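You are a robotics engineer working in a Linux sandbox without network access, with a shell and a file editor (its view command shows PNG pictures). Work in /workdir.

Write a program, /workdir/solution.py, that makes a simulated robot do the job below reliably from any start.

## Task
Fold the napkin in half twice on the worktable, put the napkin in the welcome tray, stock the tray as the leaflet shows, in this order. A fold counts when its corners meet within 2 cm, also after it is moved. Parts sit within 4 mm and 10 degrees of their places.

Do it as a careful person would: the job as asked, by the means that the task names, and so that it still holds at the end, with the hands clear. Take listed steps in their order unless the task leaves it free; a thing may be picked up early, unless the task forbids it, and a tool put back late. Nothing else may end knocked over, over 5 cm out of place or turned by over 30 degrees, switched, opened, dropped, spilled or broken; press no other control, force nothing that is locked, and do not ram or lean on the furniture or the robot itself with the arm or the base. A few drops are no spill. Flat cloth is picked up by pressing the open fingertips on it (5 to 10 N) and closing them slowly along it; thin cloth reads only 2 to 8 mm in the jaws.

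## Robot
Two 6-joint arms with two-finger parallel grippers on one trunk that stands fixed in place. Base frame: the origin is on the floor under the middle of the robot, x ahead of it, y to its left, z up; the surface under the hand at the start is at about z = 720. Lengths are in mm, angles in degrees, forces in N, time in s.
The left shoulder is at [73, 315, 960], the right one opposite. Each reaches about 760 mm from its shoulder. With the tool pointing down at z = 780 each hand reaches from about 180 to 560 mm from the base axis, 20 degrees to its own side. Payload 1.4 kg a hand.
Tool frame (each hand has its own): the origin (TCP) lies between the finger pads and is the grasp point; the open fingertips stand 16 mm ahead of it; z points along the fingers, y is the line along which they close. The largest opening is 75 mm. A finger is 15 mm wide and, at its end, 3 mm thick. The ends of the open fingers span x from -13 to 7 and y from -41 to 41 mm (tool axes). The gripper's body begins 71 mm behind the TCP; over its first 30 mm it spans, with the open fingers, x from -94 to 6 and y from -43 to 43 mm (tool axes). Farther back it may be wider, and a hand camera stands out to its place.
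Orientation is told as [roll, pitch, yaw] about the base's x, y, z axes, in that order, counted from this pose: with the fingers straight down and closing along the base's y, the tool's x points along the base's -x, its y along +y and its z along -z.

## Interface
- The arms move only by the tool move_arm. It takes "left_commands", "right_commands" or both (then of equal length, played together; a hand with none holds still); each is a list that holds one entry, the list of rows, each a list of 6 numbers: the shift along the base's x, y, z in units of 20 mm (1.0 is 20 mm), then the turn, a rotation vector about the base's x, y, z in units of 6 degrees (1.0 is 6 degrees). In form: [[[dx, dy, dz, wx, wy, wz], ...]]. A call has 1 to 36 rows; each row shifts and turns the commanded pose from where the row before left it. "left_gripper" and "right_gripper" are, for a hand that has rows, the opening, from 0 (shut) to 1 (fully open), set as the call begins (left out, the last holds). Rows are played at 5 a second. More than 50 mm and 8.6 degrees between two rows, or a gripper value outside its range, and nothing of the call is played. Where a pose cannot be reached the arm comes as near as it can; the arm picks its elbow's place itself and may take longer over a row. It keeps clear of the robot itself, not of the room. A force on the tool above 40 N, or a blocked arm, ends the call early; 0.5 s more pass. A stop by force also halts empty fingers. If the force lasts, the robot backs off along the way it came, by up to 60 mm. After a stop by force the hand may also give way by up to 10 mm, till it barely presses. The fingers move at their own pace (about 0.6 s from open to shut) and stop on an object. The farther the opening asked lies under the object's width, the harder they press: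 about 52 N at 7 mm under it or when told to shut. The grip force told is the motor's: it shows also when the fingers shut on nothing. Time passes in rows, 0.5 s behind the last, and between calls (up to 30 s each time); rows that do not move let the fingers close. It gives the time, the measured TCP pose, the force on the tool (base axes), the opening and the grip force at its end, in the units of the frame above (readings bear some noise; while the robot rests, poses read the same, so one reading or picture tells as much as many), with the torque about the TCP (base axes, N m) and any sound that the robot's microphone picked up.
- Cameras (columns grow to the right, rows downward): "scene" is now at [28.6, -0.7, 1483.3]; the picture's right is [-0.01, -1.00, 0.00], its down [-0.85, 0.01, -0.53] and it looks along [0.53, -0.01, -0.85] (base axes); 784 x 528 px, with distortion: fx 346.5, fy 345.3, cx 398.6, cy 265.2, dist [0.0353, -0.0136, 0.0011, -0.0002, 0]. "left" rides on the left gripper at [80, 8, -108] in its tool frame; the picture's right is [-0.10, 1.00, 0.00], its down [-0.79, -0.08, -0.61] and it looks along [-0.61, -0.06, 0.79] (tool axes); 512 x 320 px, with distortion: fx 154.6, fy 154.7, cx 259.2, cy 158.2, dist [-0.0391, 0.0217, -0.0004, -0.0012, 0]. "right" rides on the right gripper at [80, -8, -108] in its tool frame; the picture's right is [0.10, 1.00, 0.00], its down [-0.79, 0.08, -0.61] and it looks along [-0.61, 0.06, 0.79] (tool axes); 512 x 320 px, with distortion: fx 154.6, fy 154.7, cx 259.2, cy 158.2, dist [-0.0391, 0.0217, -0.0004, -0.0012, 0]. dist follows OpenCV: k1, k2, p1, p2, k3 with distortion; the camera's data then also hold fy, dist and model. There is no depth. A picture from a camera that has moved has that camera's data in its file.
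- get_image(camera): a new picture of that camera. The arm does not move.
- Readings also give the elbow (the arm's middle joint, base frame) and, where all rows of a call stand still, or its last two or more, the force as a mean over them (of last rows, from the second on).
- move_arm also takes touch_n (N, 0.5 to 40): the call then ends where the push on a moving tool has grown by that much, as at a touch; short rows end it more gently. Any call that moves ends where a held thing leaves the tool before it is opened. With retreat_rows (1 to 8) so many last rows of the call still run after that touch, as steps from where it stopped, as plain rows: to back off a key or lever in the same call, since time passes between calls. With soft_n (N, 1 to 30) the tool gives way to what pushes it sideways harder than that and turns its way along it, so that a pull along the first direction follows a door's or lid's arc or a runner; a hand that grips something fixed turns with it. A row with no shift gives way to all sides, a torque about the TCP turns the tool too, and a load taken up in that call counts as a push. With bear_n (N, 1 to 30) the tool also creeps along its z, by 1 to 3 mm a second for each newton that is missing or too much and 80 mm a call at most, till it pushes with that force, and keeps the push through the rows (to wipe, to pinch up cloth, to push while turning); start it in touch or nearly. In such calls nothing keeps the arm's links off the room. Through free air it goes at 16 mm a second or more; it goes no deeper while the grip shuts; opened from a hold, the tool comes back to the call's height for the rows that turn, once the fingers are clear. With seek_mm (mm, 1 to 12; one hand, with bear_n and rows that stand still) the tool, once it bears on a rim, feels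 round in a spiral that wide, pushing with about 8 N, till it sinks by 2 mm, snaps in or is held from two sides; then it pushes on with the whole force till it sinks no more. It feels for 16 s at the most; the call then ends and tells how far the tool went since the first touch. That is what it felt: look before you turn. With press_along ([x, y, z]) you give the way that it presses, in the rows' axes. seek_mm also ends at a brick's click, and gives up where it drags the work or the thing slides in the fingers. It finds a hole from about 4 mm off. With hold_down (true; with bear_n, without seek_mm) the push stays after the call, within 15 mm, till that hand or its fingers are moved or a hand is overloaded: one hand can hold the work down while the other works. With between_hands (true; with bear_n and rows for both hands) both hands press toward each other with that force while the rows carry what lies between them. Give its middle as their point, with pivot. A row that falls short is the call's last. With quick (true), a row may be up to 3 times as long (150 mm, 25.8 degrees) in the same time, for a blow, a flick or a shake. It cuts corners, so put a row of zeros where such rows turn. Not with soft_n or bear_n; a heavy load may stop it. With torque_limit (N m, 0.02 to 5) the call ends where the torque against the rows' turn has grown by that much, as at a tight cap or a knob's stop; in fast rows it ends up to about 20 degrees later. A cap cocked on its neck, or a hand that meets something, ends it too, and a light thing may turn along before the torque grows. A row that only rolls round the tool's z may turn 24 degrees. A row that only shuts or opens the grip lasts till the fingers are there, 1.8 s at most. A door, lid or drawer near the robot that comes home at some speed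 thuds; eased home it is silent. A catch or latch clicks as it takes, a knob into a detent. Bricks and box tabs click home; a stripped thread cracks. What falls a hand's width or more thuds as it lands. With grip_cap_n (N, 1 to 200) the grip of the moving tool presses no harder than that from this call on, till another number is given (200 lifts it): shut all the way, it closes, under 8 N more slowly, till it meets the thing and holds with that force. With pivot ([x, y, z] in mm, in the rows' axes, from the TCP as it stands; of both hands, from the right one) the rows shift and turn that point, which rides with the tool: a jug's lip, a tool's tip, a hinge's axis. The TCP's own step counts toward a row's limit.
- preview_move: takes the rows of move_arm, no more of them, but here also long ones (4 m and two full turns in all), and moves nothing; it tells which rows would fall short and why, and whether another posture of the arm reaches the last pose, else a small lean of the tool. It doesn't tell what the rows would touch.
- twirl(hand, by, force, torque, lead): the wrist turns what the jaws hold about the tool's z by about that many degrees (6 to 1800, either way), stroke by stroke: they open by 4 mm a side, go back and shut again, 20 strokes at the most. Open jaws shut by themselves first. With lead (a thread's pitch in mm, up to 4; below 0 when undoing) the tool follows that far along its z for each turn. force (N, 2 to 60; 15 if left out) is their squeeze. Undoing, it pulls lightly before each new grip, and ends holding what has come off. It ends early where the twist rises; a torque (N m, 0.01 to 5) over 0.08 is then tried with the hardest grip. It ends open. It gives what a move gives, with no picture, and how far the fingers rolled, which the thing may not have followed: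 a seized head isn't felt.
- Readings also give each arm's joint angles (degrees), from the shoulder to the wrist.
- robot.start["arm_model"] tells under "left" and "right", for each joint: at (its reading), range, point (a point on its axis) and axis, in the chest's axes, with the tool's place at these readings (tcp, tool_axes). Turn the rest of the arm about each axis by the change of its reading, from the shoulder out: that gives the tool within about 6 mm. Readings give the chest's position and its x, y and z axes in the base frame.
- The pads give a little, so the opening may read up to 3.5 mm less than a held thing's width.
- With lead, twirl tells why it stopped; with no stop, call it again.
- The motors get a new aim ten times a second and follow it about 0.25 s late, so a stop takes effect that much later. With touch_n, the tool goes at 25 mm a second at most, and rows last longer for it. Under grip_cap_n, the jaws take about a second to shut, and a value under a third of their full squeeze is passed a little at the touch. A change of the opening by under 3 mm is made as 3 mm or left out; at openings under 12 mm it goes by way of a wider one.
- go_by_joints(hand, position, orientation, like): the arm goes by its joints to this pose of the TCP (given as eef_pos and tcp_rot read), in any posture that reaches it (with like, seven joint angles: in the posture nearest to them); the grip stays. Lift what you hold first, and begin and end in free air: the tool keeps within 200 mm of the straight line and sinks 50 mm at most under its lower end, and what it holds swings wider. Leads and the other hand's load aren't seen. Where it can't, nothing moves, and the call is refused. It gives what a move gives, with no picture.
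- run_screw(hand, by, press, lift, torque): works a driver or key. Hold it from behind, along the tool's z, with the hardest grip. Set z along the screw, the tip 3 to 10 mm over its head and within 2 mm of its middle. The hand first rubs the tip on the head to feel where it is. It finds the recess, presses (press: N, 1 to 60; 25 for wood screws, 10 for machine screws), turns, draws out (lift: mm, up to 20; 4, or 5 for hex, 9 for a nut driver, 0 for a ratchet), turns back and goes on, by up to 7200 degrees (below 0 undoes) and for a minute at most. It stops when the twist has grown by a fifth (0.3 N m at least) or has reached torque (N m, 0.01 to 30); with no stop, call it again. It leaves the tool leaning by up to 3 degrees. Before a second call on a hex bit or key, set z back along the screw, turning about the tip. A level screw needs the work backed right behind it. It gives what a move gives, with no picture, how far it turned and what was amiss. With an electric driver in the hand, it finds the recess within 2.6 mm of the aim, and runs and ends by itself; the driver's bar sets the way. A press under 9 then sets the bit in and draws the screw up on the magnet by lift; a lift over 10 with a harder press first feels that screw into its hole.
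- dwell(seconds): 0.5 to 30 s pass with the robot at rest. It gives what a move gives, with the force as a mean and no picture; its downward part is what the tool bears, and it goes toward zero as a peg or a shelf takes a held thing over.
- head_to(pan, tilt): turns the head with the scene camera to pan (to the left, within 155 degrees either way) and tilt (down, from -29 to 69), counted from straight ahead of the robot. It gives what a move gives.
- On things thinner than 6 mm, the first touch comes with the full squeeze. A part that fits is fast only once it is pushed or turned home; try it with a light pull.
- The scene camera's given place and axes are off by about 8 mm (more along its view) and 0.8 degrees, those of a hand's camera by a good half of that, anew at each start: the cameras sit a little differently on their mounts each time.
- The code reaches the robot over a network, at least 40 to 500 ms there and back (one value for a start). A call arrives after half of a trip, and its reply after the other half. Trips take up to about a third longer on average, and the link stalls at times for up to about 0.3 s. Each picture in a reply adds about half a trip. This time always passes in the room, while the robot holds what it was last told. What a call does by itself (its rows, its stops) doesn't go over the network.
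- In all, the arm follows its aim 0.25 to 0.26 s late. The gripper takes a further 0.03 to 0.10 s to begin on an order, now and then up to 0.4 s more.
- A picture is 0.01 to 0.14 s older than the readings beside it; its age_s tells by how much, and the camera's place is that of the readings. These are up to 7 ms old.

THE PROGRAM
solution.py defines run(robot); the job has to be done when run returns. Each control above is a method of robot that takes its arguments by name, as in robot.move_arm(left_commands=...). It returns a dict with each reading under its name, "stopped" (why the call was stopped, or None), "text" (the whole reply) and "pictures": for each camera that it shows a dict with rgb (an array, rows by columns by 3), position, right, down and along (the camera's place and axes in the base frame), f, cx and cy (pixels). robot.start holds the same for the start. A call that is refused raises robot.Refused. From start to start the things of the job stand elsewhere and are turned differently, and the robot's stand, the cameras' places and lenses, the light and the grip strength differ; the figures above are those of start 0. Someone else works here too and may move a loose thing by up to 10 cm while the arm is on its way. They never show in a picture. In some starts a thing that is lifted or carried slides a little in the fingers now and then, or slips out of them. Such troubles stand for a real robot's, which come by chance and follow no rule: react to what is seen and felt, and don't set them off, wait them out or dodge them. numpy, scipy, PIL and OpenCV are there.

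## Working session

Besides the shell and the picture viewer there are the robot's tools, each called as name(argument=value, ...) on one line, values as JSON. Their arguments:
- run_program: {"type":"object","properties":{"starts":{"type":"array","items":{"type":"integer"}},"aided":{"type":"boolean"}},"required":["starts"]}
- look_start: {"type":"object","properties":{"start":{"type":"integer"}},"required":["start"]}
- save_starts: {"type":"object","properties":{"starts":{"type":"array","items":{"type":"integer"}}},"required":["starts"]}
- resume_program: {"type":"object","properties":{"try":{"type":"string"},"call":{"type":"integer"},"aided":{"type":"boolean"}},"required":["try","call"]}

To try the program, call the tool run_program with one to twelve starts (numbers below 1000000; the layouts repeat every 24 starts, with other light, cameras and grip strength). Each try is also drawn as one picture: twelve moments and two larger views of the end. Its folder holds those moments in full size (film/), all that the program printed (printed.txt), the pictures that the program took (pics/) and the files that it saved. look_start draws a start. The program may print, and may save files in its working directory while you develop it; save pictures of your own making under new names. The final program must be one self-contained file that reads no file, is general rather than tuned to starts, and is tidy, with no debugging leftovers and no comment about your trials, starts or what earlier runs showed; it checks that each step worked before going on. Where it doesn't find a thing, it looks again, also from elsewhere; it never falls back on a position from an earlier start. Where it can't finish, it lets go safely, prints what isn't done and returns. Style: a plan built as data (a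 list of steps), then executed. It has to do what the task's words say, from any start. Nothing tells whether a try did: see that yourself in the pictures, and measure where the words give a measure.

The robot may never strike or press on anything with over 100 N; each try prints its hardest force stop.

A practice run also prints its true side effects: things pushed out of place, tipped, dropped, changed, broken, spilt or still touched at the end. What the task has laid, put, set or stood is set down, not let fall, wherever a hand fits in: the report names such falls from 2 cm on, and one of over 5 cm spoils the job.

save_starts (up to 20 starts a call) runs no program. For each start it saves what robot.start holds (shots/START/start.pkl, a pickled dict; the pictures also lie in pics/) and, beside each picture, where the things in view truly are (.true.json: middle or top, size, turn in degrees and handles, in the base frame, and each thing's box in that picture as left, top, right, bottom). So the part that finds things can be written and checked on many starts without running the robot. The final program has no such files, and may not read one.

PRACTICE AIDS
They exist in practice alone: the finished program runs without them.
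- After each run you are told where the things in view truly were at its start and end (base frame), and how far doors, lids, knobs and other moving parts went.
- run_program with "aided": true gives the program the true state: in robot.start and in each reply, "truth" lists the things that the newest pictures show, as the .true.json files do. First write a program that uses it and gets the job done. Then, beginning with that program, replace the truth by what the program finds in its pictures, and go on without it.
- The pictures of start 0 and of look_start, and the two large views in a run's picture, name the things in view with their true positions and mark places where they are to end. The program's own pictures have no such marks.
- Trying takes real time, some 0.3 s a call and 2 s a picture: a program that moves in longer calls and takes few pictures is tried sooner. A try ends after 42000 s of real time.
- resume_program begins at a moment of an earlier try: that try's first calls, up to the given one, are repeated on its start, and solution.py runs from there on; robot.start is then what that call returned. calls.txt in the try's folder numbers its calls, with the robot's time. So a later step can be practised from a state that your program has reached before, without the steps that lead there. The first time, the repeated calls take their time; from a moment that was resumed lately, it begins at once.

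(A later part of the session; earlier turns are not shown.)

```bash
cd /workdir/dev; wc -l src/*.py; cat src/z_job.py
```

```text
   237 src/a_geometry.py
   163 src/b_table.py
   370 src/c_arms.py
    61 src/d_room.py
   292 src/e_models.py
   303 src/f_things.py
   173 src/g_cloth.py
   209 src/k_hands.py
   560 src/l_parts.py
   769 src/m_napkin.py
    86 src/z_job.py
  3223 total
# ---------------------------------------------------------------- the job


@dataclass
class Step:
    """A step of the job. `shape` tells whether the napkin looks as it should after it; if not, the napkin is begun anew."""
    text: str
    work: callable
    arguments: tuple = ()
    shape: callable = None


class Job(NapkinWork):
    """Carries out a plan."""

    def napkin_step(self, step, before):
        """Tells whether a step on the napkin worked. It is tried again while the napkin keeps the shape from the step before."""
        for _ in range(3):
            grips = self.grips
            try:
                step.work(self)
            except Trouble as trouble:
                HOOK('trouble', trouble)
                self.grips = grips
                self.handlings += 1
                self.see_cloth()
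                if before.shape and before.shape(self):
                    continue
                return False
            self.see_cloth()
            HOOK('did', step, step.shape(self))
            return step.shape(self)
        return False

    def carry_out(self, plan):
        """Does the steps in their order. `done` counts those that hold."""
        self.done = 0
        while self.done < len(plan):
            step = plan[self.done]
            if step.shape is None:
                step.work(self, *step.arguments)
            elif not self.napkin_step(step, plan[self.done - 1]):
                self.done = next(k for k, other in enumerate(plan) if other.shape)
                if self.handlings >= MOST_HANDLINGS:
                    raise Trouble('the corners of the napkin do not come together')
                continue
            self.done += 1

    def withdraw(self):
        """Lets go of what the hands hold, tidies up and takes the hands away."""
        for action in (*(functools.partial(self.rid_of, arm) for arm in self.arms), self.return_tray, self.park):
                action()


# The leaflet's steps, with the pocket of each part.
LEAFLET = {'the flask': [(FLASK, 0)],
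           'the jars': [(CRANBERRY, 1), (APRICOT, 2), (HONEY, 3)],
           'the heart and the bell': [(HEART, 6), (BELL, 5)],
           'the cups': [(CUP, 4), (CUP, 7)]}
PLAN = [Step('find the things on the table', Job.survey, [kind for items in LEAFLET.values() for kind, _ in items]),
        Step('make room beside the tray', Job.shift_tray),
        Step('spread the napkin', Job.spread, shape=Job.lies_open),
        Step('fold the napkin in half', Job.fold_once, shape=Job.is_strip),
        Step('turn the napkin', Job.swivel, shape=Job.is_strip),
        Step('fold the napkin in half again', Job.fold_again, shape=Job.is_packet),
        Step('flatten the corners of the napkin', Job.pat, shape=Job.is_packet),
        Step('put the napkin in the tray', Job.put_in_tray, shape=Job.lies_in_tray),
        *(Step(f'set {name} in the tray', Job.stock_all, items) for name, items in LEAFLET.items()),
        Step('check the parts in the tray', Job.check_stock),
        Step('leave the tray where it stood', Job.return_tray)]


def run(robot):
    job = Job(robot)
    try:
        job.carry_out(PLAN)
    except Exception as trouble:
        HOOK('trouble', trouble)
        job.withdraw()
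        print(f'Stopped: {trouble}. Not done:', '; '.join(step.text for step in PLAN[job.done:]))
    else:
        print('The napkin is folded twice and lies in the stocked tray.')


HOOK=lambda *a: None
```

```bash
cd /workdir/dev; sed -n 1,330p src/m_napkin.py
```

```text
# ---------------------------------------------------------------- handling the napkin

HALF = NAPKIN / 2
DRAG_HEIGHT = 14.0
SWIVEL_PRESS = 10.0
TRAY_SHIFT = 36.0
MOST_HANDLINGS = 110


@dataclass
class Pinch:
    """Where the fingertips meet the cloth, and the hand's yaw, opening and lean there.

    An `exact` pinch lies on a border between two stripes, by which the hand's picture guides it.
    With `cant` the hand is rolled by so many degrees as it presses, so that the nearer finger bears more.
    """
    point: np.ndarray
    yaw: float
    opening: float = 50.0
    lean: float = 0.0
    cost: float = 0.0
    press: float = 8.0
    squeeze: float = 60.0
    exact: bool = False
    cant: float = 0.0
    slide: np.ndarray = None

    @property
    def pose(self):
        return by_nib(self.point, tool(self.yaw, self.lean))


@dataclass
class Lay:
    """A planned lift of the napkin through the stops of `rise`, and its way down through the points of `slope`.

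    A stop gives, for each hand, the point of its nib and its orientation. `across` points from the right hand to the left.
    """
    pinches: dict
    rise: list
    across: np.ndarray
    widest: float
    slope: list
    rolls: tuple = (0,) * 12

    def stop(self, middle, span, roll=0.0):
        return {arm: (middle + arm.side * span / 2 * self.across, turn(np.radians(roll) * Y) @ R) for arm, (_, R) in self.rise[-1].items()}

    def descent(self, span):
        return [self.stop(point, span, roll) for point, roll in zip(self.slope, self.rolls)]


class ClothWork(Worker):
    """Pinching, hanging and laying cloth."""

    grips = failures = ()
    handlings = 0

    def see_cloth(self):
        self.observe()
        self.lane = self.find_lane()
        self.kept_free = [patch_of_table(self.lane, X, 2 * NAPKIN, NAPKIN + 120)]
        return first([self.cloth], 'the napkin is not seen')

    def taken(self):
        """Points along the outlines of all that stands on the table."""
        return np.vstack([footprint(solid) for solid in self.things(self.tray) + [self.tray.hull]])

    def from_lane(self, part):
        return min(patch_of_table(self.lane - 10 * X, X, NAPKIN + 70, NAPKIN).distance(footprint(solid)).min() for solid in part.solids())

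    def find_lane(self):
        """The middle of the place between the tray and the board on which the open napkin is worked."""
        outlines = [footprint(solid) for solid in (self.tray.hull, *self.board.solids())]

        def merit(middle):
            tray, board = (patch_of_table(middle, X, NAPKIN + 40, NAPKIN).distance(outline).min() for outline in outlines)
            return min(tray - 8, board + 4, 40) - abs(middle[1]) / 8

        return max((np.array([max(self.table.low[0] + 168, 420), y, TABLE_Z]) for y in range(-220, 221, 4)), key=merit)

    def pinch_options(self, arm, wish, spread, leans):
        """Pinches like the wished one that an arm can make with both fingertips on the table, each with the arm's shape."""
        options, out = [], bearing(wish.point - arm.chain.base)
        for change, flip in itertools.product(range(-spread, spread + 1, 10), (0, 180)):
            yaw, last = out + wrap(wish.yaw + change + flip - out), None
            for lean in sorted(leans, key=abs) if abs(yaw - out) < (90 if spread > 20 else 130) else []:
                if spread > 20 and last is not None and lean < last + 15:
                    continue
                cost = (change / (5 + spread / 4)) ** 2 + (lean / 35) ** 2 + (lean / 36) ** 6 + (abs(yaw - out) / 100) ** 4
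                pinch = replace(wish, yaw=yaw, lean=lean, cost=cost)
                if self.can_press(arm, pinch) and self.can_rise(arm, pinch.pose):
                    last = lean
                    options.append((pinch, arm.shape(arm.joints(pinch.pose), wish.opening)))
        return options

    def can_press(self, arm, pinch):
        if pinch.slide is not None and not self.can_press(arm, replace(pinch, point=pinch.point + pinch.slide, slide=None)):
            return False
        q = arm.joints(pinch.pose, margin=9)
        if q is None or arm.joints(shifted(pinch.pose, -8 * Z), margin=7) is None:
            return False
        shape = arm.shape(q, pinch.opening)
        return clearance(shape, self.solids(self.board)) > 7 and clearance(shape, self.board.solids()) > 2

    def can_rise(self, arm, pose):
        try:
            return all(self.leaned(arm, nib_of(pose) + by * Z, pose[1], 7.0) for by in (70, 170))
        except Trouble:
            return False

    def choose_pinches(self, wishes, spread, leans=range(-25, 41, 5)):
        """The best pinches like the wished ones that the hands can make together."""
        if sum(arm.side * wish.point[1] for arm, wish in wishes.items()) < -40 and len(wishes) > 1:
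            return None
        options = [self.pinch_options(arm, wish, spread, leans) for arm, wish in wishes.items()]
        best, least = None, np.inf
        for choice in sorted(itertools.product(*options), key=lambda c: sum(pinch.cost for pinch, _ in c)):
            pinches, shapes = zip(*choice)
            cost = sum(pinch.cost for pinch in pinches)
            if cost > least:
                break
            gap = gap_between(*shapes) if len(shapes) > 1 else np.inf
            cost += 0.2 * max(ARM_GAP + 12 - gap, 0)
            if gap > ARM_GAP and cost < least:
                best, least = dict(zip(wishes, pinches)), cost
        return best

    def holding(self, stop, margins=(11.0,)):
        """Poses for a stop, leaned as reach and room need it."""
        for margin, gap, least in itertools.product(margins, (ARM_GAP + 10, ARM_GAP), (-30, 10, 20, 30, 40)):
            try:
                poses = {arm: self.leaned(arm, point, R, margin, least, margin, 4.0) for arm, (point, R) in stop.items()}
            except Trouble:
                continue
            if self.gap(poses, 5) > gap - 11 + margin:
                return poses
        raise Trouble('the hands cannot hold the napkin there')

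    def clear_between(self, start, end):
        """Whether the arms have room on the straight way between two sets of poses."""
        for t in (0.5, 0.25, 0.75):
            poses = {arm: blend(start[arm], end[arm], t) for arm in start}
            joints = {arm: arm.joints(pose, margin=5) for arm, pose in poses.items()}
            if any(q is None or self.room(arm, q, 4.0) < 5 for arm, q in joints.items()) or self.gap(poses, 5) < ARM_GAP - 6:
                return False
        return True

    def carry(self, stops, **options):
        poses = [self.holding(stop, (11.0, 7.0, 3.0)) for stop in stops]
        self.body.move({arm: [p[arm] for p in poses] for arm in stops[0]}, **options)

    def approach(self, pinches):
        """Brings open fingertips to just above the cloth. Returns the poses in which they will touch it."""
        self.travel({arm: self.raised(arm, pinch.pose, 70) for arm, pinch in pinches.items()},
                    {arm: pinch.opening for arm, pinch in pinches.items()})
        for arm in pinches:
            self.look(arm)
        poses = {arm: self.leaned(arm, pinch.point, pinch.pose[1], 6.0) for arm, pinch in pinches.items()}
        self.hover(poses)
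        return poses

    def hover(self, poses, move=True):
        over = {arm: shifted(pose, 12 * Z) for arm, pose in poses.items()}
        if move:
            self.body.move({arm: [pose] for arm, pose in over.items()}, pace=18)
        self.body.settle(over, within=1.2, rounds=3, degrees=1.0)

    def off_border(self, arm, pinch):
        """How far beyond the border of an exact pinch the middle of the fingertips is, along their closing line."""
        across, tips = heading(pinch.yaw + 90), arm.pose[0] + arm.pose[1] @ TIP_APEXES.mean(0)
        phase = stripe_phase(self.glance(arm), arm.own_pixels(), at_height(tips, min(tips[2], TABLE_Z + 2)), across)
        return wrap(phase - math.copysign(CHECK / 4, self.cloth.phase(pinch.point, across)), CHECK)

    def press(self, pinches):
        """Presses open fingertips on the cloth, anew where they miss an exact pinch. Returns their poses."""
        poses = self.approach(pinches)

        def correct(arm, hovered, miss):
            across = heading(pinches[arm].yaw + 90)
            poses[arm] = shifted(poses[arm], ((hovered - poses[arm][0]) @ across - miss) * across)

        for arm in [arm for arm, pinch in pinches.items() if pinch.exact]:
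            miss = self.off_border(arm, pinches[arm])
            HOOK('miss', 'hover', arm, pinches[arm], miss)
            correct(arm, arm.pose[0], miss)
            self.hover({arm: poses[arm]}, abs(miss) > 4)
        arms = list(pinches)
        for allowed in (1.2, 1.5, 1.8, 2.4, np.inf):
            hovered = {arm: arm.pose[0] for arm in arms}
            down = {arm: [(poses[arm][0] - 2 * Z, turn(-np.radians(pinches[arm].cant) * Y) @ poses[arm][1])] for arm in arms}
            self.body.move(down, pace=8, rest=3, pressing=True,
                           push={arm: -pinches[arm].press * (Z + 0.6 * flat(poses[arm][1][:, 2])) for arm in arms})
            misses = {arm: self.off_border(arm, pinches[arm]) for arm in arms if pinches[arm].exact}
            for arm, miss in misses.items():
                HOOK('miss', 'press', arm, pinches[arm], miss)
            arms = [arm for arm, miss in misses.items() if abs(miss) > allowed]
            if not arms:
                break
            for arm in arms:
                correct(arm, hovered[arm], misses[arm])
            self.body.move({arm: [shifted(arm.pose, 12 * Z)] for arm in arms}, pace=8)
            self.hover({arm: poses[arm] for arm in arms})
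        return poses

    def pinch(self, pinches, lift=25.0):
        """Presses open fingertips on the cloth, shuts them and lifts. A light press takes the upper layer, a firm one all."""
        poses, like = self.press(pinches), next(iter(pinches.values()))
        HOOK('pressed', poses)
        for _ in range(2):
            if not self.body.grip({arm: 0 for arm in poses}, rows=int(4 + max(arm.opening for arm in poses) / 6), grip_cap_n=like.squeeze)['stopped']:
                break
        HOOK('shut')
        self.body.move({arm: [self.raised(arm, pose, lift)] for arm, pose in poses.items()}, pace=15)
        HOOK('lifted')
        self.check_held(poses)

    @staticmethod
    def holds_cloth(arm):
        return 0.3 < arm.opening < 24 and arm.squeeze > 1

    def check_held(self, arms):
        if not all(map(self.holds_cloth, arms)):
            raise Trouble('the napkin is not in the fingers')

    def let_go(self, arms, opening=30):
        if arms:
            self.grips = [nib_of(arm.pose) for arm in arms]
            self.body.grip({arm: max(opening, arm.opening) for arm in arms}, rows=3)
            self.lift_off(arms)

    def lift_off(self, arms):
        self.body.move({arm: [self.raised(arm, arm.pose, 35), self.raised(arm, shifted(arm.pose, 25 * arm.side * Y), 70)]
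                        for arm in arms}, pace=20, rest=0)

    def stretch(self, lay):
        """Moves the hands apart till the cloth between them is taut. Returns how far apart they are."""
        def span():
            return (nib_of(self.left.pose) - nib_of(self.right.pose)) @ lay.across

        top = np.mean([point for point, _ in lay.rise[-1].values()], axis=0)
        while span() < lay.widest - 6:
            before, step = span(), min(lay.widest / 8, lay.widest - span())
            self.carry([lay.stop(top, before + step)], pace=10, pressing=True)
            self.check_held(self.arms)
            if span() < before + 0.5 * step:
                break
        return span()

    def plan_lay(self, pinches, slope, across, widest=0.0, follow=None, rolls=(0,) * 12):
        """How to lift the napkin and draw it down a slope, with the hands abreast along `across`.

        The hands turn by the share `follow` of the cloth's turn; without it they turn as suits their reach.
        """
        middle = np.mean([pinch.point for pinch in pinches.values()], axis=0)
        top = at_height((middle + slope[0]) / 2, slope[0][2])
        line = sum(arm.side * (pinch.point - middle) for arm, pinch in pinches.items())
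        spin = wrap(bearing(across) - bearing(line)) if widest else 0.0
        span = widest and np.clip(0.95 * norm(line), min(160, widest - 8), widest - 8)
        for share in (follow,) if follow else (1.0, 0.6, 0.2):
            rise = [{} for _ in range(4)]
            for arm, pinch in pinches.items():
                yaw, lean = pinch.yaw + share * spin, pinch.lean
                if not follow:
                    yaw, lean = -arm.side * share * np.clip(-arm.side * (pinch.yaw + spin), -35, 110), 0
                for stop, t, up in zip(rise, (0.1, 0.4, 0.7, 1), (0.45, 0.75, 0.9, 1)):
                    aside = arm.side * (norm(line) + t * (span - norm(line))) / 2 * heading(bearing(line) + t * spin)
                    stop[arm] = (middle + (top - middle) * [t, t, up] + aside,
                                 tool(pinch.yaw + t * (yaw - pinch.yaw), pinch.lean + t * (lean - pinch.lean)))
            lay = Lay(pinches, rise, heading(bearing(line) + spin), widest, slope, rolls)
            try:
                for stop in [stop for apart in {span, widest} for stop in lay.descent(apart)[::-1] + [lay.stop(top, apart)]] + rise:
                    self.holding(stop)
                if all(self.clear_between(a, b) for a, b in itertools.pairwise(map(self.holding, lay.descent(span)))):
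                    return lay
            except Trouble:
                continue
        return None

    def lay(self, lay):
        """Takes hold of the napkin, hangs it and lays it down again."""
        HOOK('plan', lay.pinches)
        arms = list(lay.pinches)
        self.handlings += 1
        try:
            self.pinch(lay.pinches)
            self.carry(lay.rise, pace=28)
            self.check_held(arms)
            span = self.stretch(lay) - lay.widest / 80 if lay.widest else 0
            self.carry(lay.descent(span)[:1], pace=22, rest=3, loaded=True)
            self.check_held(arms)
            HOOK('hang')
            self.carry(lay.descent(span)[1:], pace=18, loaded=True)
            HOOK('down')
            self.failures = ()
        except Trouble:
            self.failures += (lay.pinches,)
            self.sink([arm for arm in arms if self.holds_cloth(arm)])
            raise
        finally:
            self.let_go([arm for arm in arms if arm.opening < 20 or nib_of(arm.pose)[2] < TABLE_Z + 40])

    def sink(self, arms):
        """Takes hands that still hold cloth down to the middle of the lane, if they can get there."""
        with contextlib.suppress(Trouble):
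            if arms and max(nib_of(arm.pose)[2] for arm in arms) > TABLE_Z + 45:
                middle = np.mean([nib_of(arm.pose) for arm in arms], axis=0)
                self.carry([{arm: (at_height(self.lane + nib_of(arm.pose) - middle, z), arm.pose[1]) for arm in arms}
                            for z in (middle[2], TABLE_Z + 20)], pace=25, loaded=True)


class NapkinWork(ClothWork, PartWork):
    """Spreading and folding the napkin."""

    layers = 1
    home = None
    open_corner = removals = 0
    chance = np.random.default_rng(0)

    @property
    def leeway(self):
        """How much more the napkin's shape may be off once it has been handled very often."""
        return max(self.handlings - 20, 0) / 10

    def long_slope(self, end, way, length, inside=-45):
        """A slope that starts as far back as there is room, at least so far `inside` the table's near edge."""
        room = end[0] - max(self.table.low[0] + inside, 185) if way[0] > 0 else self.table.low[0] + 345 - end[0]
        start = end - way * min(room / abs(way[0]), 1.4 * length)
        return [start + (length + 60) * Z, start + (length + 15) * Z, (start + end) / 2 + (length / 2 + 10) * Z, end + 5 * Z]
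```

```bash
cd /workdir/dev; sed -n 330,769p src/m_napkin.py
```

```text
    def was_held(self, bend):
        return any(norm(flat(bend.point - grip)) < 80 for grip in self.grips)

    def drawn_out(self, wishes, side, spread=80):
        """Lays that draw the napkin out in its lane behind both hands: away from the robot (side 1) or toward it (-1)."""
        pinches = self.is_new(wishes) and self.choose_pinches(wishes, spread)
        ends = [self.lane + [side * (HALF - 8) + x, y, 0] for x, y in ((0, 0), (-12, 0), (0, 12), (0, -12), (-12, 20), (-12, -20), (25, 0))]
        for end in ends if pinches and side > 0 and self.dips()[0] > 0 else ():
            yield self.plan_lay(pinches, self.over_edge(end, NAPKIN - 14, 130), Y, NAPKIN - 8)
        for end in ends if pinches else ():
            yield self.plan_lay(pinches, self.long_slope(end, side * X, NAPKIN - 14), Y, NAPKIN - 8)

    def hem_pinches(self, bends, side):
        """Pairs of pinches at the ends of a hem with what they lose in merit: the one that is hard to reach may move along the hem."""
        wishes = {arm: Pinch(*bend.hold) for arm, bend in zip(self.arms, bends)}
        yield 0, wishes
        far = max(self.arms, key=lambda arm: norm(wishes[arm].point - arm.chain.base))
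        start, end = (bend.point for bend in (bends if far is self.left else bends[::-1]))
        inward = side * np.cross(Z, unit(bends[0].point - bends[1].point))
        for by in (60, 100):
            if norm(end - start) - by > 160:
                yield 20 + 0.8 * by, wishes | {far: Pinch(start + by * unit(end - start) + 16 * inward, bearing(inward), 44)}

    def two_hand_spreads(self, cloth, stale):
        """Lays that take the napkin by the ends of a hem and draw it out with that hem in front."""
        choices, share = [], cloth.area / NAPKIN ** 2
        best_spin = 90 * (stale % 4 == 2 and share > 0.8)
        weight = np.interp(share, [0.5, 0.8], [0.2, 1.2]) + best_spin / 45
        for merit, start, end in cloth.hems()[:8] if share > 0.3 else cloth.far_sides():
            if min(start.hold[0][0], end.hold[0][0]) > self.table.low[0] + 15:
                held = self.was_held(start) + self.was_held(end)
                merit += (share < 0.75) * self.chance.normal(0, 15 * min(stale, 4)) - (0, 15 * stale, 250)[held]
                for side, bends in ((1, (end, start)), (-1, (start, end))):
                    spin = abs(wrap(90 * side - bearing(end.point - start.point)))
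                    for loss, wishes in self.hem_pinches(bends, side) if spin < 130 else ():
                        choices.append((merit - loss - weight * abs(spin - best_spin) + 10 * side, side, wishes))
        for _, side, wishes in sorted(choices, key=lambda choice: -choice[0])[:30]:
            yield from self.drawn_out(wishes, side)

    def is_new(self, wishes):
        """Whether these pinches differ from those that have failed since the napkin last moved."""
        return not any(failed.keys() == wishes.keys() and all(norm(failed[arm].point - wish.point) < 12 for arm, wish in wishes.items())
                       for failed in self.failures)

    def drawn_aslant(self, arm, wish):
        """Lays that draw the napkin out behind one hand."""
        pinches = self.is_new({arm: wish}) and self.choose_pinches({arm: wish}, 80)
        for angle, far in ((40, 160), (25, 140), (0, 120)) if pinches else ():
            way = heading(angle * arm.side)
            yield self.plan_lay(pinches, self.long_slope(self.lane + far * way, way, 1.2 * NAPKIN, 70), Y)

    def one_hand_spreads(self, cloth):
        """Lays that take the napkin by a sharp tip."""
        bends = [bend for bend in cloth.bends() if bend.hold[0][0] > self.table.low[0] + 15]
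        for bend in sorted(bends, key=lambda bend: bend.angle - 60 * cloth.squareness(bend) + 150 * self.was_held(bend))[:4]:
            for arm in sorted(self.arms, key=lambda arm: -arm.side * bend.point[1]):
                yield from self.drawn_aslant(arm, Pinch(*bend.hold))

    def spreads(self, stale):
        """Lays that take folds out of the napkin. They differ as the count of `stale` ones, which did no good, rises."""
        cloth = self.cloth
        if self.layers == 2:
            yield from self.unfold_strip(cloth)
        if self.layers == 4:
            yield from self.unfold_packet(cloth)
        if stale % 6 == 5 and cloth.area < 0.7 * NAPKIN ** 2:
            yield from self.one_hand_spreads(cloth)
        yield from self.two_hand_spreads(cloth, stale)
        yield from self.one_hand_spreads(cloth)
        yield from self.unfold_packet(cloth)

    def pull(self, ends):
        """Presses inside two opposite corners and draws the napkin taut. Then each hand in turn presses its corner flat."""
        way, by = unit(ends[0] - ends[1]), max(math.sqrt(2) * NAPKIN - norm(ends[0] - ends[1]), 0) / 2 + 6
        wishes = [Pinch(end - 30 * out, bearing(way), 10, slide=max(by, 20) * out) for end, out in zip(ends, (way, -way))]
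        choices = filter(None, (self.choose_pinches(dict(zip(self.arms, order)), 80) for order in (wishes, wishes[::-1])))
        presses = first(sorted(choices, key=lambda two: sum(press.cost for press in two.values())), 'the corners are out of reach')
        HOOK('plan', presses)
        poses = self.approach(presses)

        def moved(arm, out, up):
            return self.leaned(arm, nib_of(arm.pose) + out * unit(presses[arm].slide) + up * Z, poses[arm][1], 3.0)

        self.body.move({arm: [shifted(pose, -Z)] for arm, pose in poses.items()}, pace=8, rest=3, push=dict.fromkeys(poses, -8 * Z), pressing=True)
        self.body.move({arm: [moved(arm, by + 5, 0)] for arm in poses}, pace=8, rest=2, bear=-8 * Z)
        HOOK('pulled')
        for arm in poses:
            self.body.move({arm: [moved(arm, 0, 10), moved(arm, 20, 5), moved(arm, 20, 0)]}, pace=8, rest=3, push={arm: -8 * Z}, loaded=True)
        HOOK('ironed')
        self.lift_off(self.arms)

    def smooth(self):
        """Draws the napkin taut along its diagonals in turn, if it shows four corners, and for as long as that spreads it."""
        last, area = 0 * X, 0
        for count in range(4):
            cloth = self.see_cloth()
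            if cloth.area < 0.74 * NAPKIN ** 2 or max(self.measures()[1]) > 22:
                return
            if count > 1 and (self.lies_open() or cloth.area < area + 1000):
                return
            ends = min(cloth.corners()[::2], cloth.corners()[1::2], key=lambda two: norm(two[0] - two[1]) + abs((two[0] - two[1]) @ last))
            self.pull(ends)
            last, area = unit(ends[0] - ends[1]), cloth.area

    def spread(self):
        """Hangs the napkin and lays it down till it lies open, at least once."""
        best = stale = 0
        self.see_cloth()
        while self.handlings < MOST_HANDLINGS:
            try:
                self.clear_lane()
                self.lay(self.planned(functools.partial(self.spreads, stale), 'the napkin offers no place to take it by'))
                self.layers = 1
                self.smooth()
            except Trouble as trouble:
                HOOK('trouble', trouble)
                self.handlings += 1
            area = self.see_cloth().area
            if self.lies_open():
                return
            best, stale = (area, 0) if area > best + 2000 else (0.98 * best, stale + 1)
        raise Trouble('the napkin does not come to lie open')

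    def put_aside(self, part):
        """Takes a part out of the napkin's way, if it has not failed too often."""
        self.removals += 1
        if self.removals < 16:
            with contextlib.suppress(Trouble):
                self.make(part, functools.partial(self.way_aside, part, np.array([self.table.low[0] + 110, self.lane[1] + 400, TABLE_Z])))
            self.see_cloth()

    def clear_lane(self):
        for _ in range(3):
            part = min(self.loose, key=self.from_lane)
            if self.from_lane(part) < 16:
                self.put_aside(part)

    def planned(self, plans, complaint):
        """The first of the plans. Parts near the lane are taken away where that makes one possible."""
        for _ in range(3):
            loose = self.loose
            nearest = sorted(loose, key=self.from_lane)
            for count in range(4):
                self.loose = nearest[count:]
                try:
                    plan = next(filter(None, plans()), None)
                finally:
                    self.loose = loose
                if plan:
                    break
            if not plan:
                break
            if not count:
                return plan
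            self.put_aside(nearest[count - 1])
        raise Trouble(complaint)

    def tray_shift(self):
        """How far to draw the tray: aside where the napkin lacks room beside it, and nearer where pockets are hard to reach."""
        (near, right), tray = self.table.low, footprint(self.tray.hull)
        seats = np.array([flat(Tray.seat(self.tray.rack, pocket)[0]) for pocket in range(len(POCKETS))])

        def merit(shift):
            moved = tray + shift
            width = footprint(self.board.solids()[0])[:, 1].min() - moved[moved[:, 0] < near + 350, 1].max(initial=-1e3)
            reach = np.linalg.norm(seats + shift - self.right.chain.base, axis=1).max()
            outside = np.maximum([near + 10, right + 10] - moved[:, :2].min(0), 0).sum()
            effort = 0.45 * min(norm(shift), TRAY_SHIFT) + (norm(shift) > TRAY_SHIFT + 1) * (10 + 0.2 * norm(shift))
            return min(width, 365) - max(reach - 560, 0) - outside - effort

        return max([0 * X] + [by * heading(angle) for by in (TRAY_SHIFT, 70, 100, 130) for angle in range(0, 360, 15)], key=merit)

    def draw_tray(self, goal, spin=0.0):
        """Takes the tray by its rim and draws its middle to a point."""
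        arm, tray, (w, h) = self.right, self.tray, TRAY_HALF
        shift, R = flat(goal - tray.centre), turn(np.radians(spin) * Z)

        def moved(pose):
            return tray.centre + shift + R @ (pose[0] - tray.centre), R @ pose[1]

        def cost(pinch):
            to_cloth = np.linalg.norm(self.cloth.outline - pinch.point, axis=1).min() if self.cloth else np.inf
            return pinch.cost + abs(np.cross(pinch.point - tray.centre, unit(shift))[2]) / 100 + max(35 - to_cloth, 0) / 5

        walls = [((x, RIM / 2 - h), 0) for x in (0, -60, 60)] + [((side * (w - RIM / 2), y), 90) for side in (1, -1) for y in (0, -65, -130)]
        pinch = first(sorted((pinch for place, yaw in walls
                              for pinch, _ in self.pinch_options(arm, Pinch(tray.at(*place, RIM_Z - 11), tray.yaw + yaw, 36), 0, range(0, 41, 10))
                              if arm.joints(moved(pinch.pose), margin=7) is not None), key=cost), 'the rim of the tray is out of reach')
        HOOK('note', ('shift', shift.round(), spin, pinch.point.round(), pinch.lean))
        try:
            self.approach({arm: replace(pinch, point=pinch.point + 10 * Z)})
            self.body.move({arm: [pinch.pose]}, pace=8)
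            self.body.grip({arm: 0}, rows=6, grip_cap_n=25)
            if abs(arm.opening - RIM) < 5:
                end = moved(arm.pose)
                self.body.move({arm: [end]}, pace=5, rest=2, bear=2 * unit(shift))
                self.tray = replace(tray, centre=tray.centre + shift + flat(arm.pose[0] - end[0]), yaw=tray.yaw + spin)
        finally:
            self.body.grip({arm: 30}, rows=3)
            self.body.move({arm: [self.raised(arm, arm.pose, 50)]}, pace=12)

    def shift_tray(self):
        """Draws the tray a little way, where that is needed."""
        self.home, goal = self.tray, self.tray.centre + self.tray_shift()
        for _ in range(3):
            if norm(goal - self.tray.centre) > 15:
                with contextlib.suppress(Trouble):
                    self.draw_tray(goal)
                self.observe()

    def return_tray(self):
        """Draws the tray back, if it has gone far from where it stood."""
        for _ in range(6):
            self.observe()
            off, spin = self.tray.centre - self.home.centre, wrap(self.home.yaw - self.tray.yaw)
            if norm(off) + 70 * abs(math.radians(spin)) < 46 and abs(spin) < 20:
                return
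            with contextlib.suppress(Trouble):
                self.draw_tray(self.home.centre + 10 * unit(off), np.clip(spin, -15, 15))
        raise Trouble('the tray does not get back to its place')

    def in_order(self, cloth):
        """The napkin's corners, counter-clockwise, with the side that was last held between the second and the third."""
        corners = cloth.corners()
        k = np.linalg.norm((corners + np.roll(corners, -1, axis=0)) / 2 - np.mean(self.grips or corners[:1], axis=0), axis=1).argmin()
        return np.roll(corners, 1 - k, axis=0)

    def measures(self):
        """The lengths of the napkin's sides and the bluntness of its corners, in order."""
        corners = self.in_order(self.cloth)
        return (np.linalg.norm(np.roll(corners, -1, axis=0) - corners, axis=1),
                np.linalg.norm(corners[:, None] - self.cloth.outline, axis=-1).min(1))

    def lies_open(self):
        if len(self.grips) < 2 or self.cloth.area < (0.94 - self.leeway / 200) * NAPKIN ** 2:
            return False
        (a, b, c, d), (sides, blunt) = self.in_order(self.cloth), self.measures()
        return abs(unit(b - a + c - d)[0]) > 0.85 and np.abs(sides - NAPKIN).max() < 13 + self.leeway and max(blunt) < 10 + self.leeway

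    def is_strip(self):
        """Whether the napkin is folded in half with its corners together: else one layer would stand out."""
        sides, blunt = self.measures()
        return (np.abs(sides - [145, 288, 145, 291]) < np.add([9, 13, 9, 13], self.leeway)).all() and max(blunt[[0, 3]]) < 14 + self.leeway

    def is_packet(self):
        """Whether the napkin is folded twice with its corners together."""
        sides, blunt = self.measures()
        return (np.abs(sides - [151, 142, 151, 147]) < 8.5 + self.leeway).all() and blunt[self.open_corner] < 12 + self.leeway

    def lies_in_tray(self):
        inside = np.abs((self.cloth.outline - self.tray.bed) @ self.tray.axes)[:, :2] < BED_LONG / 2 + 3
        return inside.all() and (np.abs(self.cloth.sides() - 150) < 19 + self.leeway).all()

    def over_edge(self, end, hanging, dip):
        """The way for hanging cloth down in front of the table and then over the edge, which strokes it flat."""
        near = self.table.low[0]
        x = max(near - 55, 204)
        return [np.array([x, end[1], TABLE_Z + z]) for x, z in
                ((x, hanging + 45), (x, hanging - dip), (near + 25, 0.6 * (hanging - dip)), (end[0] - 40, 16), (end[0], 6))]

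    def dips(self):
        """How far hanging cloth may be let down in front of the table."""
        return (60, -15) if self.table.low[0] > 245 else (-15,)

    def abreast(self, wishes, leans):
        return self.choose_pinches(dict(zip(self.arms, sorted(wishes, key=lambda wish: -wish.point[1]))), 0, leans)

    def tracks(self, wide, long):
        """Middles of free tracks from the table's near edge: roomy ones near the robot's middle first."""
        x, found, taken = self.table.low[0] + long / 2 + 8, [], self.taken()
        for spare, y in itertools.product((60, 30, 10, -10, -25), sorted(range(-220, 221, 5), key=abs)):
            if all(abs(y - other) >= 15 for other in found) and patch_of_table(np.array([x, y, TABLE_Z]), X, long, wide + spare).distance(taken).min() > 0:
                found.append(y)
        return found

    def folds(self, pinches, wide, ahead):
        """Lays that take cloth by its middle line, so that its halves hang side by side."""
        for dip, y, far in itertools.product(self.dips(), self.tracks(wide, ahead), (ahead, 175)) if pinches else ():
            way = self.over_edge(np.array([self.table.low[0] + far, y, TABLE_Z]), HALF - 10, dip)
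            widest = norm(pinches[self.left].point - pinches[self.right].point) + 10
            for rolls in ((0, 0, 0, 20, 20), (30, 35, 30, 20, 20)):
                yield self.plan_lay(pinches, way, Y, widest, 1.0, rolls)

    def swivels(self, middle, closed):
        """Ways for both hands to turn the strip under their fingertips, so that one end points at the robot."""
        choices, taken = [], self.taken()
        for angle, way, x, y in itertools.product((60, 75, 90), (1, -1), range(165, 211, 15), range(-140, 141, 20)):
            place, spin = np.array([self.table.low[0] + x, y, TABLE_Z]), wrap(way * angle - bearing(closed))
            choices.append((norm(place - middle) + 3 * (90 - angle) + 0.5 * abs(spin) + 0.5 * abs(y) + x, place, spin, way))
        for spare, (_, place, spin, way) in itertools.product((12, -10, -30), sorted(choices, key=lambda choice: choice[0])):
            stops = [(middle + t * (place - middle), bearing(closed) + t * spin) for t in np.linspace(0, 1, 7)]
            stops[-1] = place, stops[-1][1] + 5 * np.sign(spin)
            if all(patch_of_table(point, heading(yaw), HALF + spare, NAPKIN + spare).distance(taken).min() > 0 for point, yaw in stops[:1:-1]):
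                across = HALF / 2 * heading(bearing(closed) + spin)
                if self.abreast(self.across_strip(place + across, place - across), range(20, 46, 5)):
                    yield self.presses(stops)

    def presses(self, stops):
        """The hands' ways for moving the strip through stops of its middle and its heading."""
        def ways(arm):
            points = [point + arm.side * (95 + 0.5 * k) * heading(yaw + 90) for k, (point, yaw) in enumerate(stops)]
            start = bearing(points[3] - arm.chain.base) - stops[3][1]
            for change, lean in itertools.product((0, -20 * arm.side), (0, 10, 20, 30, 40)):
                way = [Pinch(point, start + change + yaw, 20, lean) for point, (_, yaw) in zip(points, stops)]
                if all(self.can_press(arm, pinch) for pinch in way[::-1]):
                    yield way, [arm.shape(arm.joints(pinch.pose), 20) for pinch in way]

        for choice in sorted(itertools.product(*map(ways, self.arms)), key=lambda choice: sum(way[0].lean for way, _ in choice)):
            both, shapes = zip(*choice)
            if min(map(gap_between, *shapes)) > ARM_GAP:
                return dict(zip(self.arms, both))
        return None

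    def swivel(self):
        cloth, (a, b, c, d) = self.cloth, self.in_order(self.cloth)
        ways = self.planned(functools.partial(self.swivels, cloth.middle, np.cross(unit(c - b + d - a), Z)), 'there is no room to turn the napkin')
        self.handlings += 1
        HOOK('plan', {arm: way[0] for arm, way in ways.items()})
        poses = self.approach({arm: way[0] for arm, way in ways.items()})
        self.body.move({arm: [pose] for arm, pose in poses.items()}, pace=8, rest=3, push=dict.fromkeys(ways, -SWIVEL_PRESS * Z), pressing=True)
        self.body.move({arm: [pinch.pose for pinch in way[1:]] for arm, way in ways.items()}, pace=14, bear=-SWIVEL_PRESS * Z)
        self.let_go(self.arms, 20)
        way = ways[self.left]
        self.grips = [np.mean(self.grips, axis=0) + turn(np.radians(way[-1].yaw - way[0].yaw) * Z) @ ((b + c) / 2 - cloth.middle)]

    def fold_once(self):
        a, b, c, d = self.in_order(self.cloth)
        ends = self.cloth.on_border([a + HALF * unit(b - a), d + HALF * unit(c - d)], unit(b - a + c - d))
        HOOK('ends', ends)
        along = unit(ends[1] - ends[0])
        wishes = [Pinch(end + 17 * way, bearing(along), 44, exact=True) for end, way in zip(ends, (along, -along))]
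        self.lay(self.planned(lambda: (lay for least in (10, 20, -25) for lay in self.folds(self.abreast(wishes, range(least, 41, 5)), NAPKIN, 235)),
                              'there is no room to fold the napkin'))
        self.layers = 2

    @staticmethod
    def across_strip(closed, free):
        """Pinches that raise both layers of the strip between a point of its closed edge and one of its hems."""
        across = unit(free - closed)
        return [Pinch(closed + 14 * across, bearing(across), 44, press=10, exact=True),
                Pinch(free - 16 * across, bearing(across), 72, press=20, exact=True, cant=2.2)]

    def fold_again(self):
        a, b, c, d = self.in_order(self.cloth)
        closed, free = self.cloth.on_border([(b + c) / 2, (a + d) / 2], unit(c - b + d - a))
        HOOK('note', ('snap', [round(norm(p - q), 1) for p, q in zip((closed, free), [(b + c) / 2, (a + d) / 2])]))
        self.lay(self.planned(lambda: self.folds(self.abreast(self.across_strip(closed, free), range(20, 46, 5)), HALF, 210),
                              'there is no room to fold the napkin again'))
        self.layers, self.open_corner = 4, 3 if free[1] > closed[1] else 0

    def inside_corners(self, cloth, by):
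        """The point that lies so far inside the stack of the four corners."""
        corner = self.in_order(cloth)[self.open_corner]
        return corner + by * unit(cloth.middle - corner)

    def pat(self):
        """Presses the stack of corners flat."""
        point = self.inside_corners(self.cloth, 12)
        pinches = first((self.choose_pinches({arm: Pinch(point, 0, 8)}, 80) for arm in sorted(self.arms, key=lambda arm: -arm.side * point[1])),
                        'no hand reaches the corners')
        HOOK('plan', pinches)
        for arm, pose in self.approach({arm: replace(pinch, point=point + 15 * Z) for arm, pinch in pinches.items()}).items():
            self.body.move({arm: [shifted(pose, -12 * Z)]}, pace=6, rest=3, push={arm: -10 * Z}, pressing=True)
            self.body.call('dwell', seconds=2)
            self.body.move({arm: [self.raised(arm, pose, 45)]}, pace=12)

    def unfold_strip(self, cloth):
        """Takes the upper layer by its hem and draws the napkin out again."""
        a, b, c, d = self.in_order(cloth)
        inward = unit(b - a + c - d)
        for ends in sorted([(a, d), (d, a)], key=lambda ends: -ends[0][1]):
            along = unit(ends[1] - ends[0])
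            yield from self.drawn_out({arm: Pinch(end + 24 * way + 28 * inward, bearing(along), 36)
                                       for arm, end, way in zip(self.arms, ends, (along, -along))}, -np.sign(np.cross(along, inward)[2]), 20)

    def unfold_packet(self, cloth):
        """Takes the upper layer near its corners and hangs the napkin from there."""
        corners = self.in_order(cloth)
        stack, closed = corners[self.open_corner], corners[3 - self.open_corner]
        along = unit(closed - stack)
        inward = unit(corners[1] - corners[0] + corners[2] - corners[3])
        wishes = [Pinch(stack + 22 * along + 32 * inward, bearing(along), 36), Pinch(closed - 12 * along + 32 * inward, bearing(along), 44)]
        if self.tray.hull.distance(cloth.middle) > 60:
            yield from self.drawn_out(dict(zip(self.arms, sorted(wishes, key=lambda wish: -wish.point[1]))), 1, 20)
        for by, arm in itertools.product((46, 60, 75, 100), sorted(self.arms, key=lambda arm: -arm.side * cloth.middle[1])):
            point = self.inside_corners(cloth, by)
            yield from self.drawn_aslant(arm, Pinch(at_height(point, min(self.tray.floor(point), BED_Z) + 3), 0, 34))

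    def drag_way(self, pinch, middle, tray, way):
        """The stops that draw the folded napkin over the rim, so that it enters the tray along `way`."""
        start, end = pinch.point, tray.bed + 52 * way
        knee = tray.bed - min(190, 0.6 * norm(flat(tray.bed - start))) * way
        t = np.linspace(0, 1, 60)[:, None]
        curve = (1 - t) ** 3 * start + 3 * t * (1 - t) * knee + t ** 3 * end
        marks = np.r_[0, np.cumsum(np.linalg.norm(np.diff(curve, axis=0), axis=1))]
        stops, behind, yaw = [], middle, pinch.yaw
        for last, point in itertools.pairwise(resampled(curve, marks, np.linspace(0, marks[-1], int(marks[-1] / 30) + 2))):
            yaw += wrap(bearing(point - behind) - bearing(last - behind))
            behind = point - unit(flat(point - behind)) * 1.3 * norm(start - middle)
            over = np.interp(tray.hull.distance(at_height(point, TABLE_Z)), [30, 120], [RIM_Z + 28, TABLE_Z + DRAG_HEIGHT])
            stops.append((at_height(point, min(over, RIM_Z + 12 + 0.2 * norm(flat(point - end)))), yaw))
        return stops + [(at_height(end + 6 * way, BED_Z + 8), yaw)]

    def put_in_tray(self):
        """Takes the folded napkin by the middle of its last fold and draws it into the tray."""
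        arm, cloth, tray, (a, b, c, d) = self.right, self.cloth, self.tray, self.in_order(self.cloth)
        along = unit(c - b)
        inward = np.cross(Z, along)
        wish = Pinch((b + c) / 2 + 8 * inward, bearing(along), 48, press=12, squeeze=8)
        choices = []
        for (pinch, _), k in itertools.product(self.pinch_options(arm, wish, 10, range(0, 41, 5)), range(4)):
            way = heading(tray.yaw + 90 * k)
            veer = abs(wrap(bearing(way) - bearing(tray.bed - pinch.point)))
            if veer < 75:
                choices.append((pinch.cost + (veer / 40) ** 2 + (wrap(bearing(way) - bearing(-inward)) / 70) ** 2, pinch, way))
        for _, pinch, way in sorted(choices, key=lambda choice: choice[0]):
            stops = self.drag_way(pinch, cloth.middle, tray, way)
            for follow, roll in itertools.product((1.0, 0.7), (20, 0)):
                plan = [{arm: (point, turn(np.radians(roll) * max(0, (i + 4 - len(stops)) / 3) * np.cross(Z, way))
                               @ tool(pinch.yaw + follow * (yaw - pinch.yaw), pinch.lean * max(1 - i / 4, 0)))}
                        for i, (point, yaw) in enumerate(stops)]
                try:
                    for stop in plan:
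                        self.holding(stop, (7.0,))
                except Trouble:
                    continue
                HOOK('plan', {arm: pinch})
                HOOK('note', ('drag', round(bearing(way)), follow, roll, round(stops[-1][1] - pinch.yaw)))
                try:
                    self.pinch({arm: pinch}, DRAG_HEIGHT)
                    self.carry(plan[:len(plan) // 3], pace=14, loaded=True)
                    HOOK('hang')
                    self.carry(plan[len(plan) // 3:], pace=14, loaded=True)
                    HOOK('down')
                finally:
                    self.let_go([arm], 26)
                return
        raise Trouble('the tray is out of reach')
```

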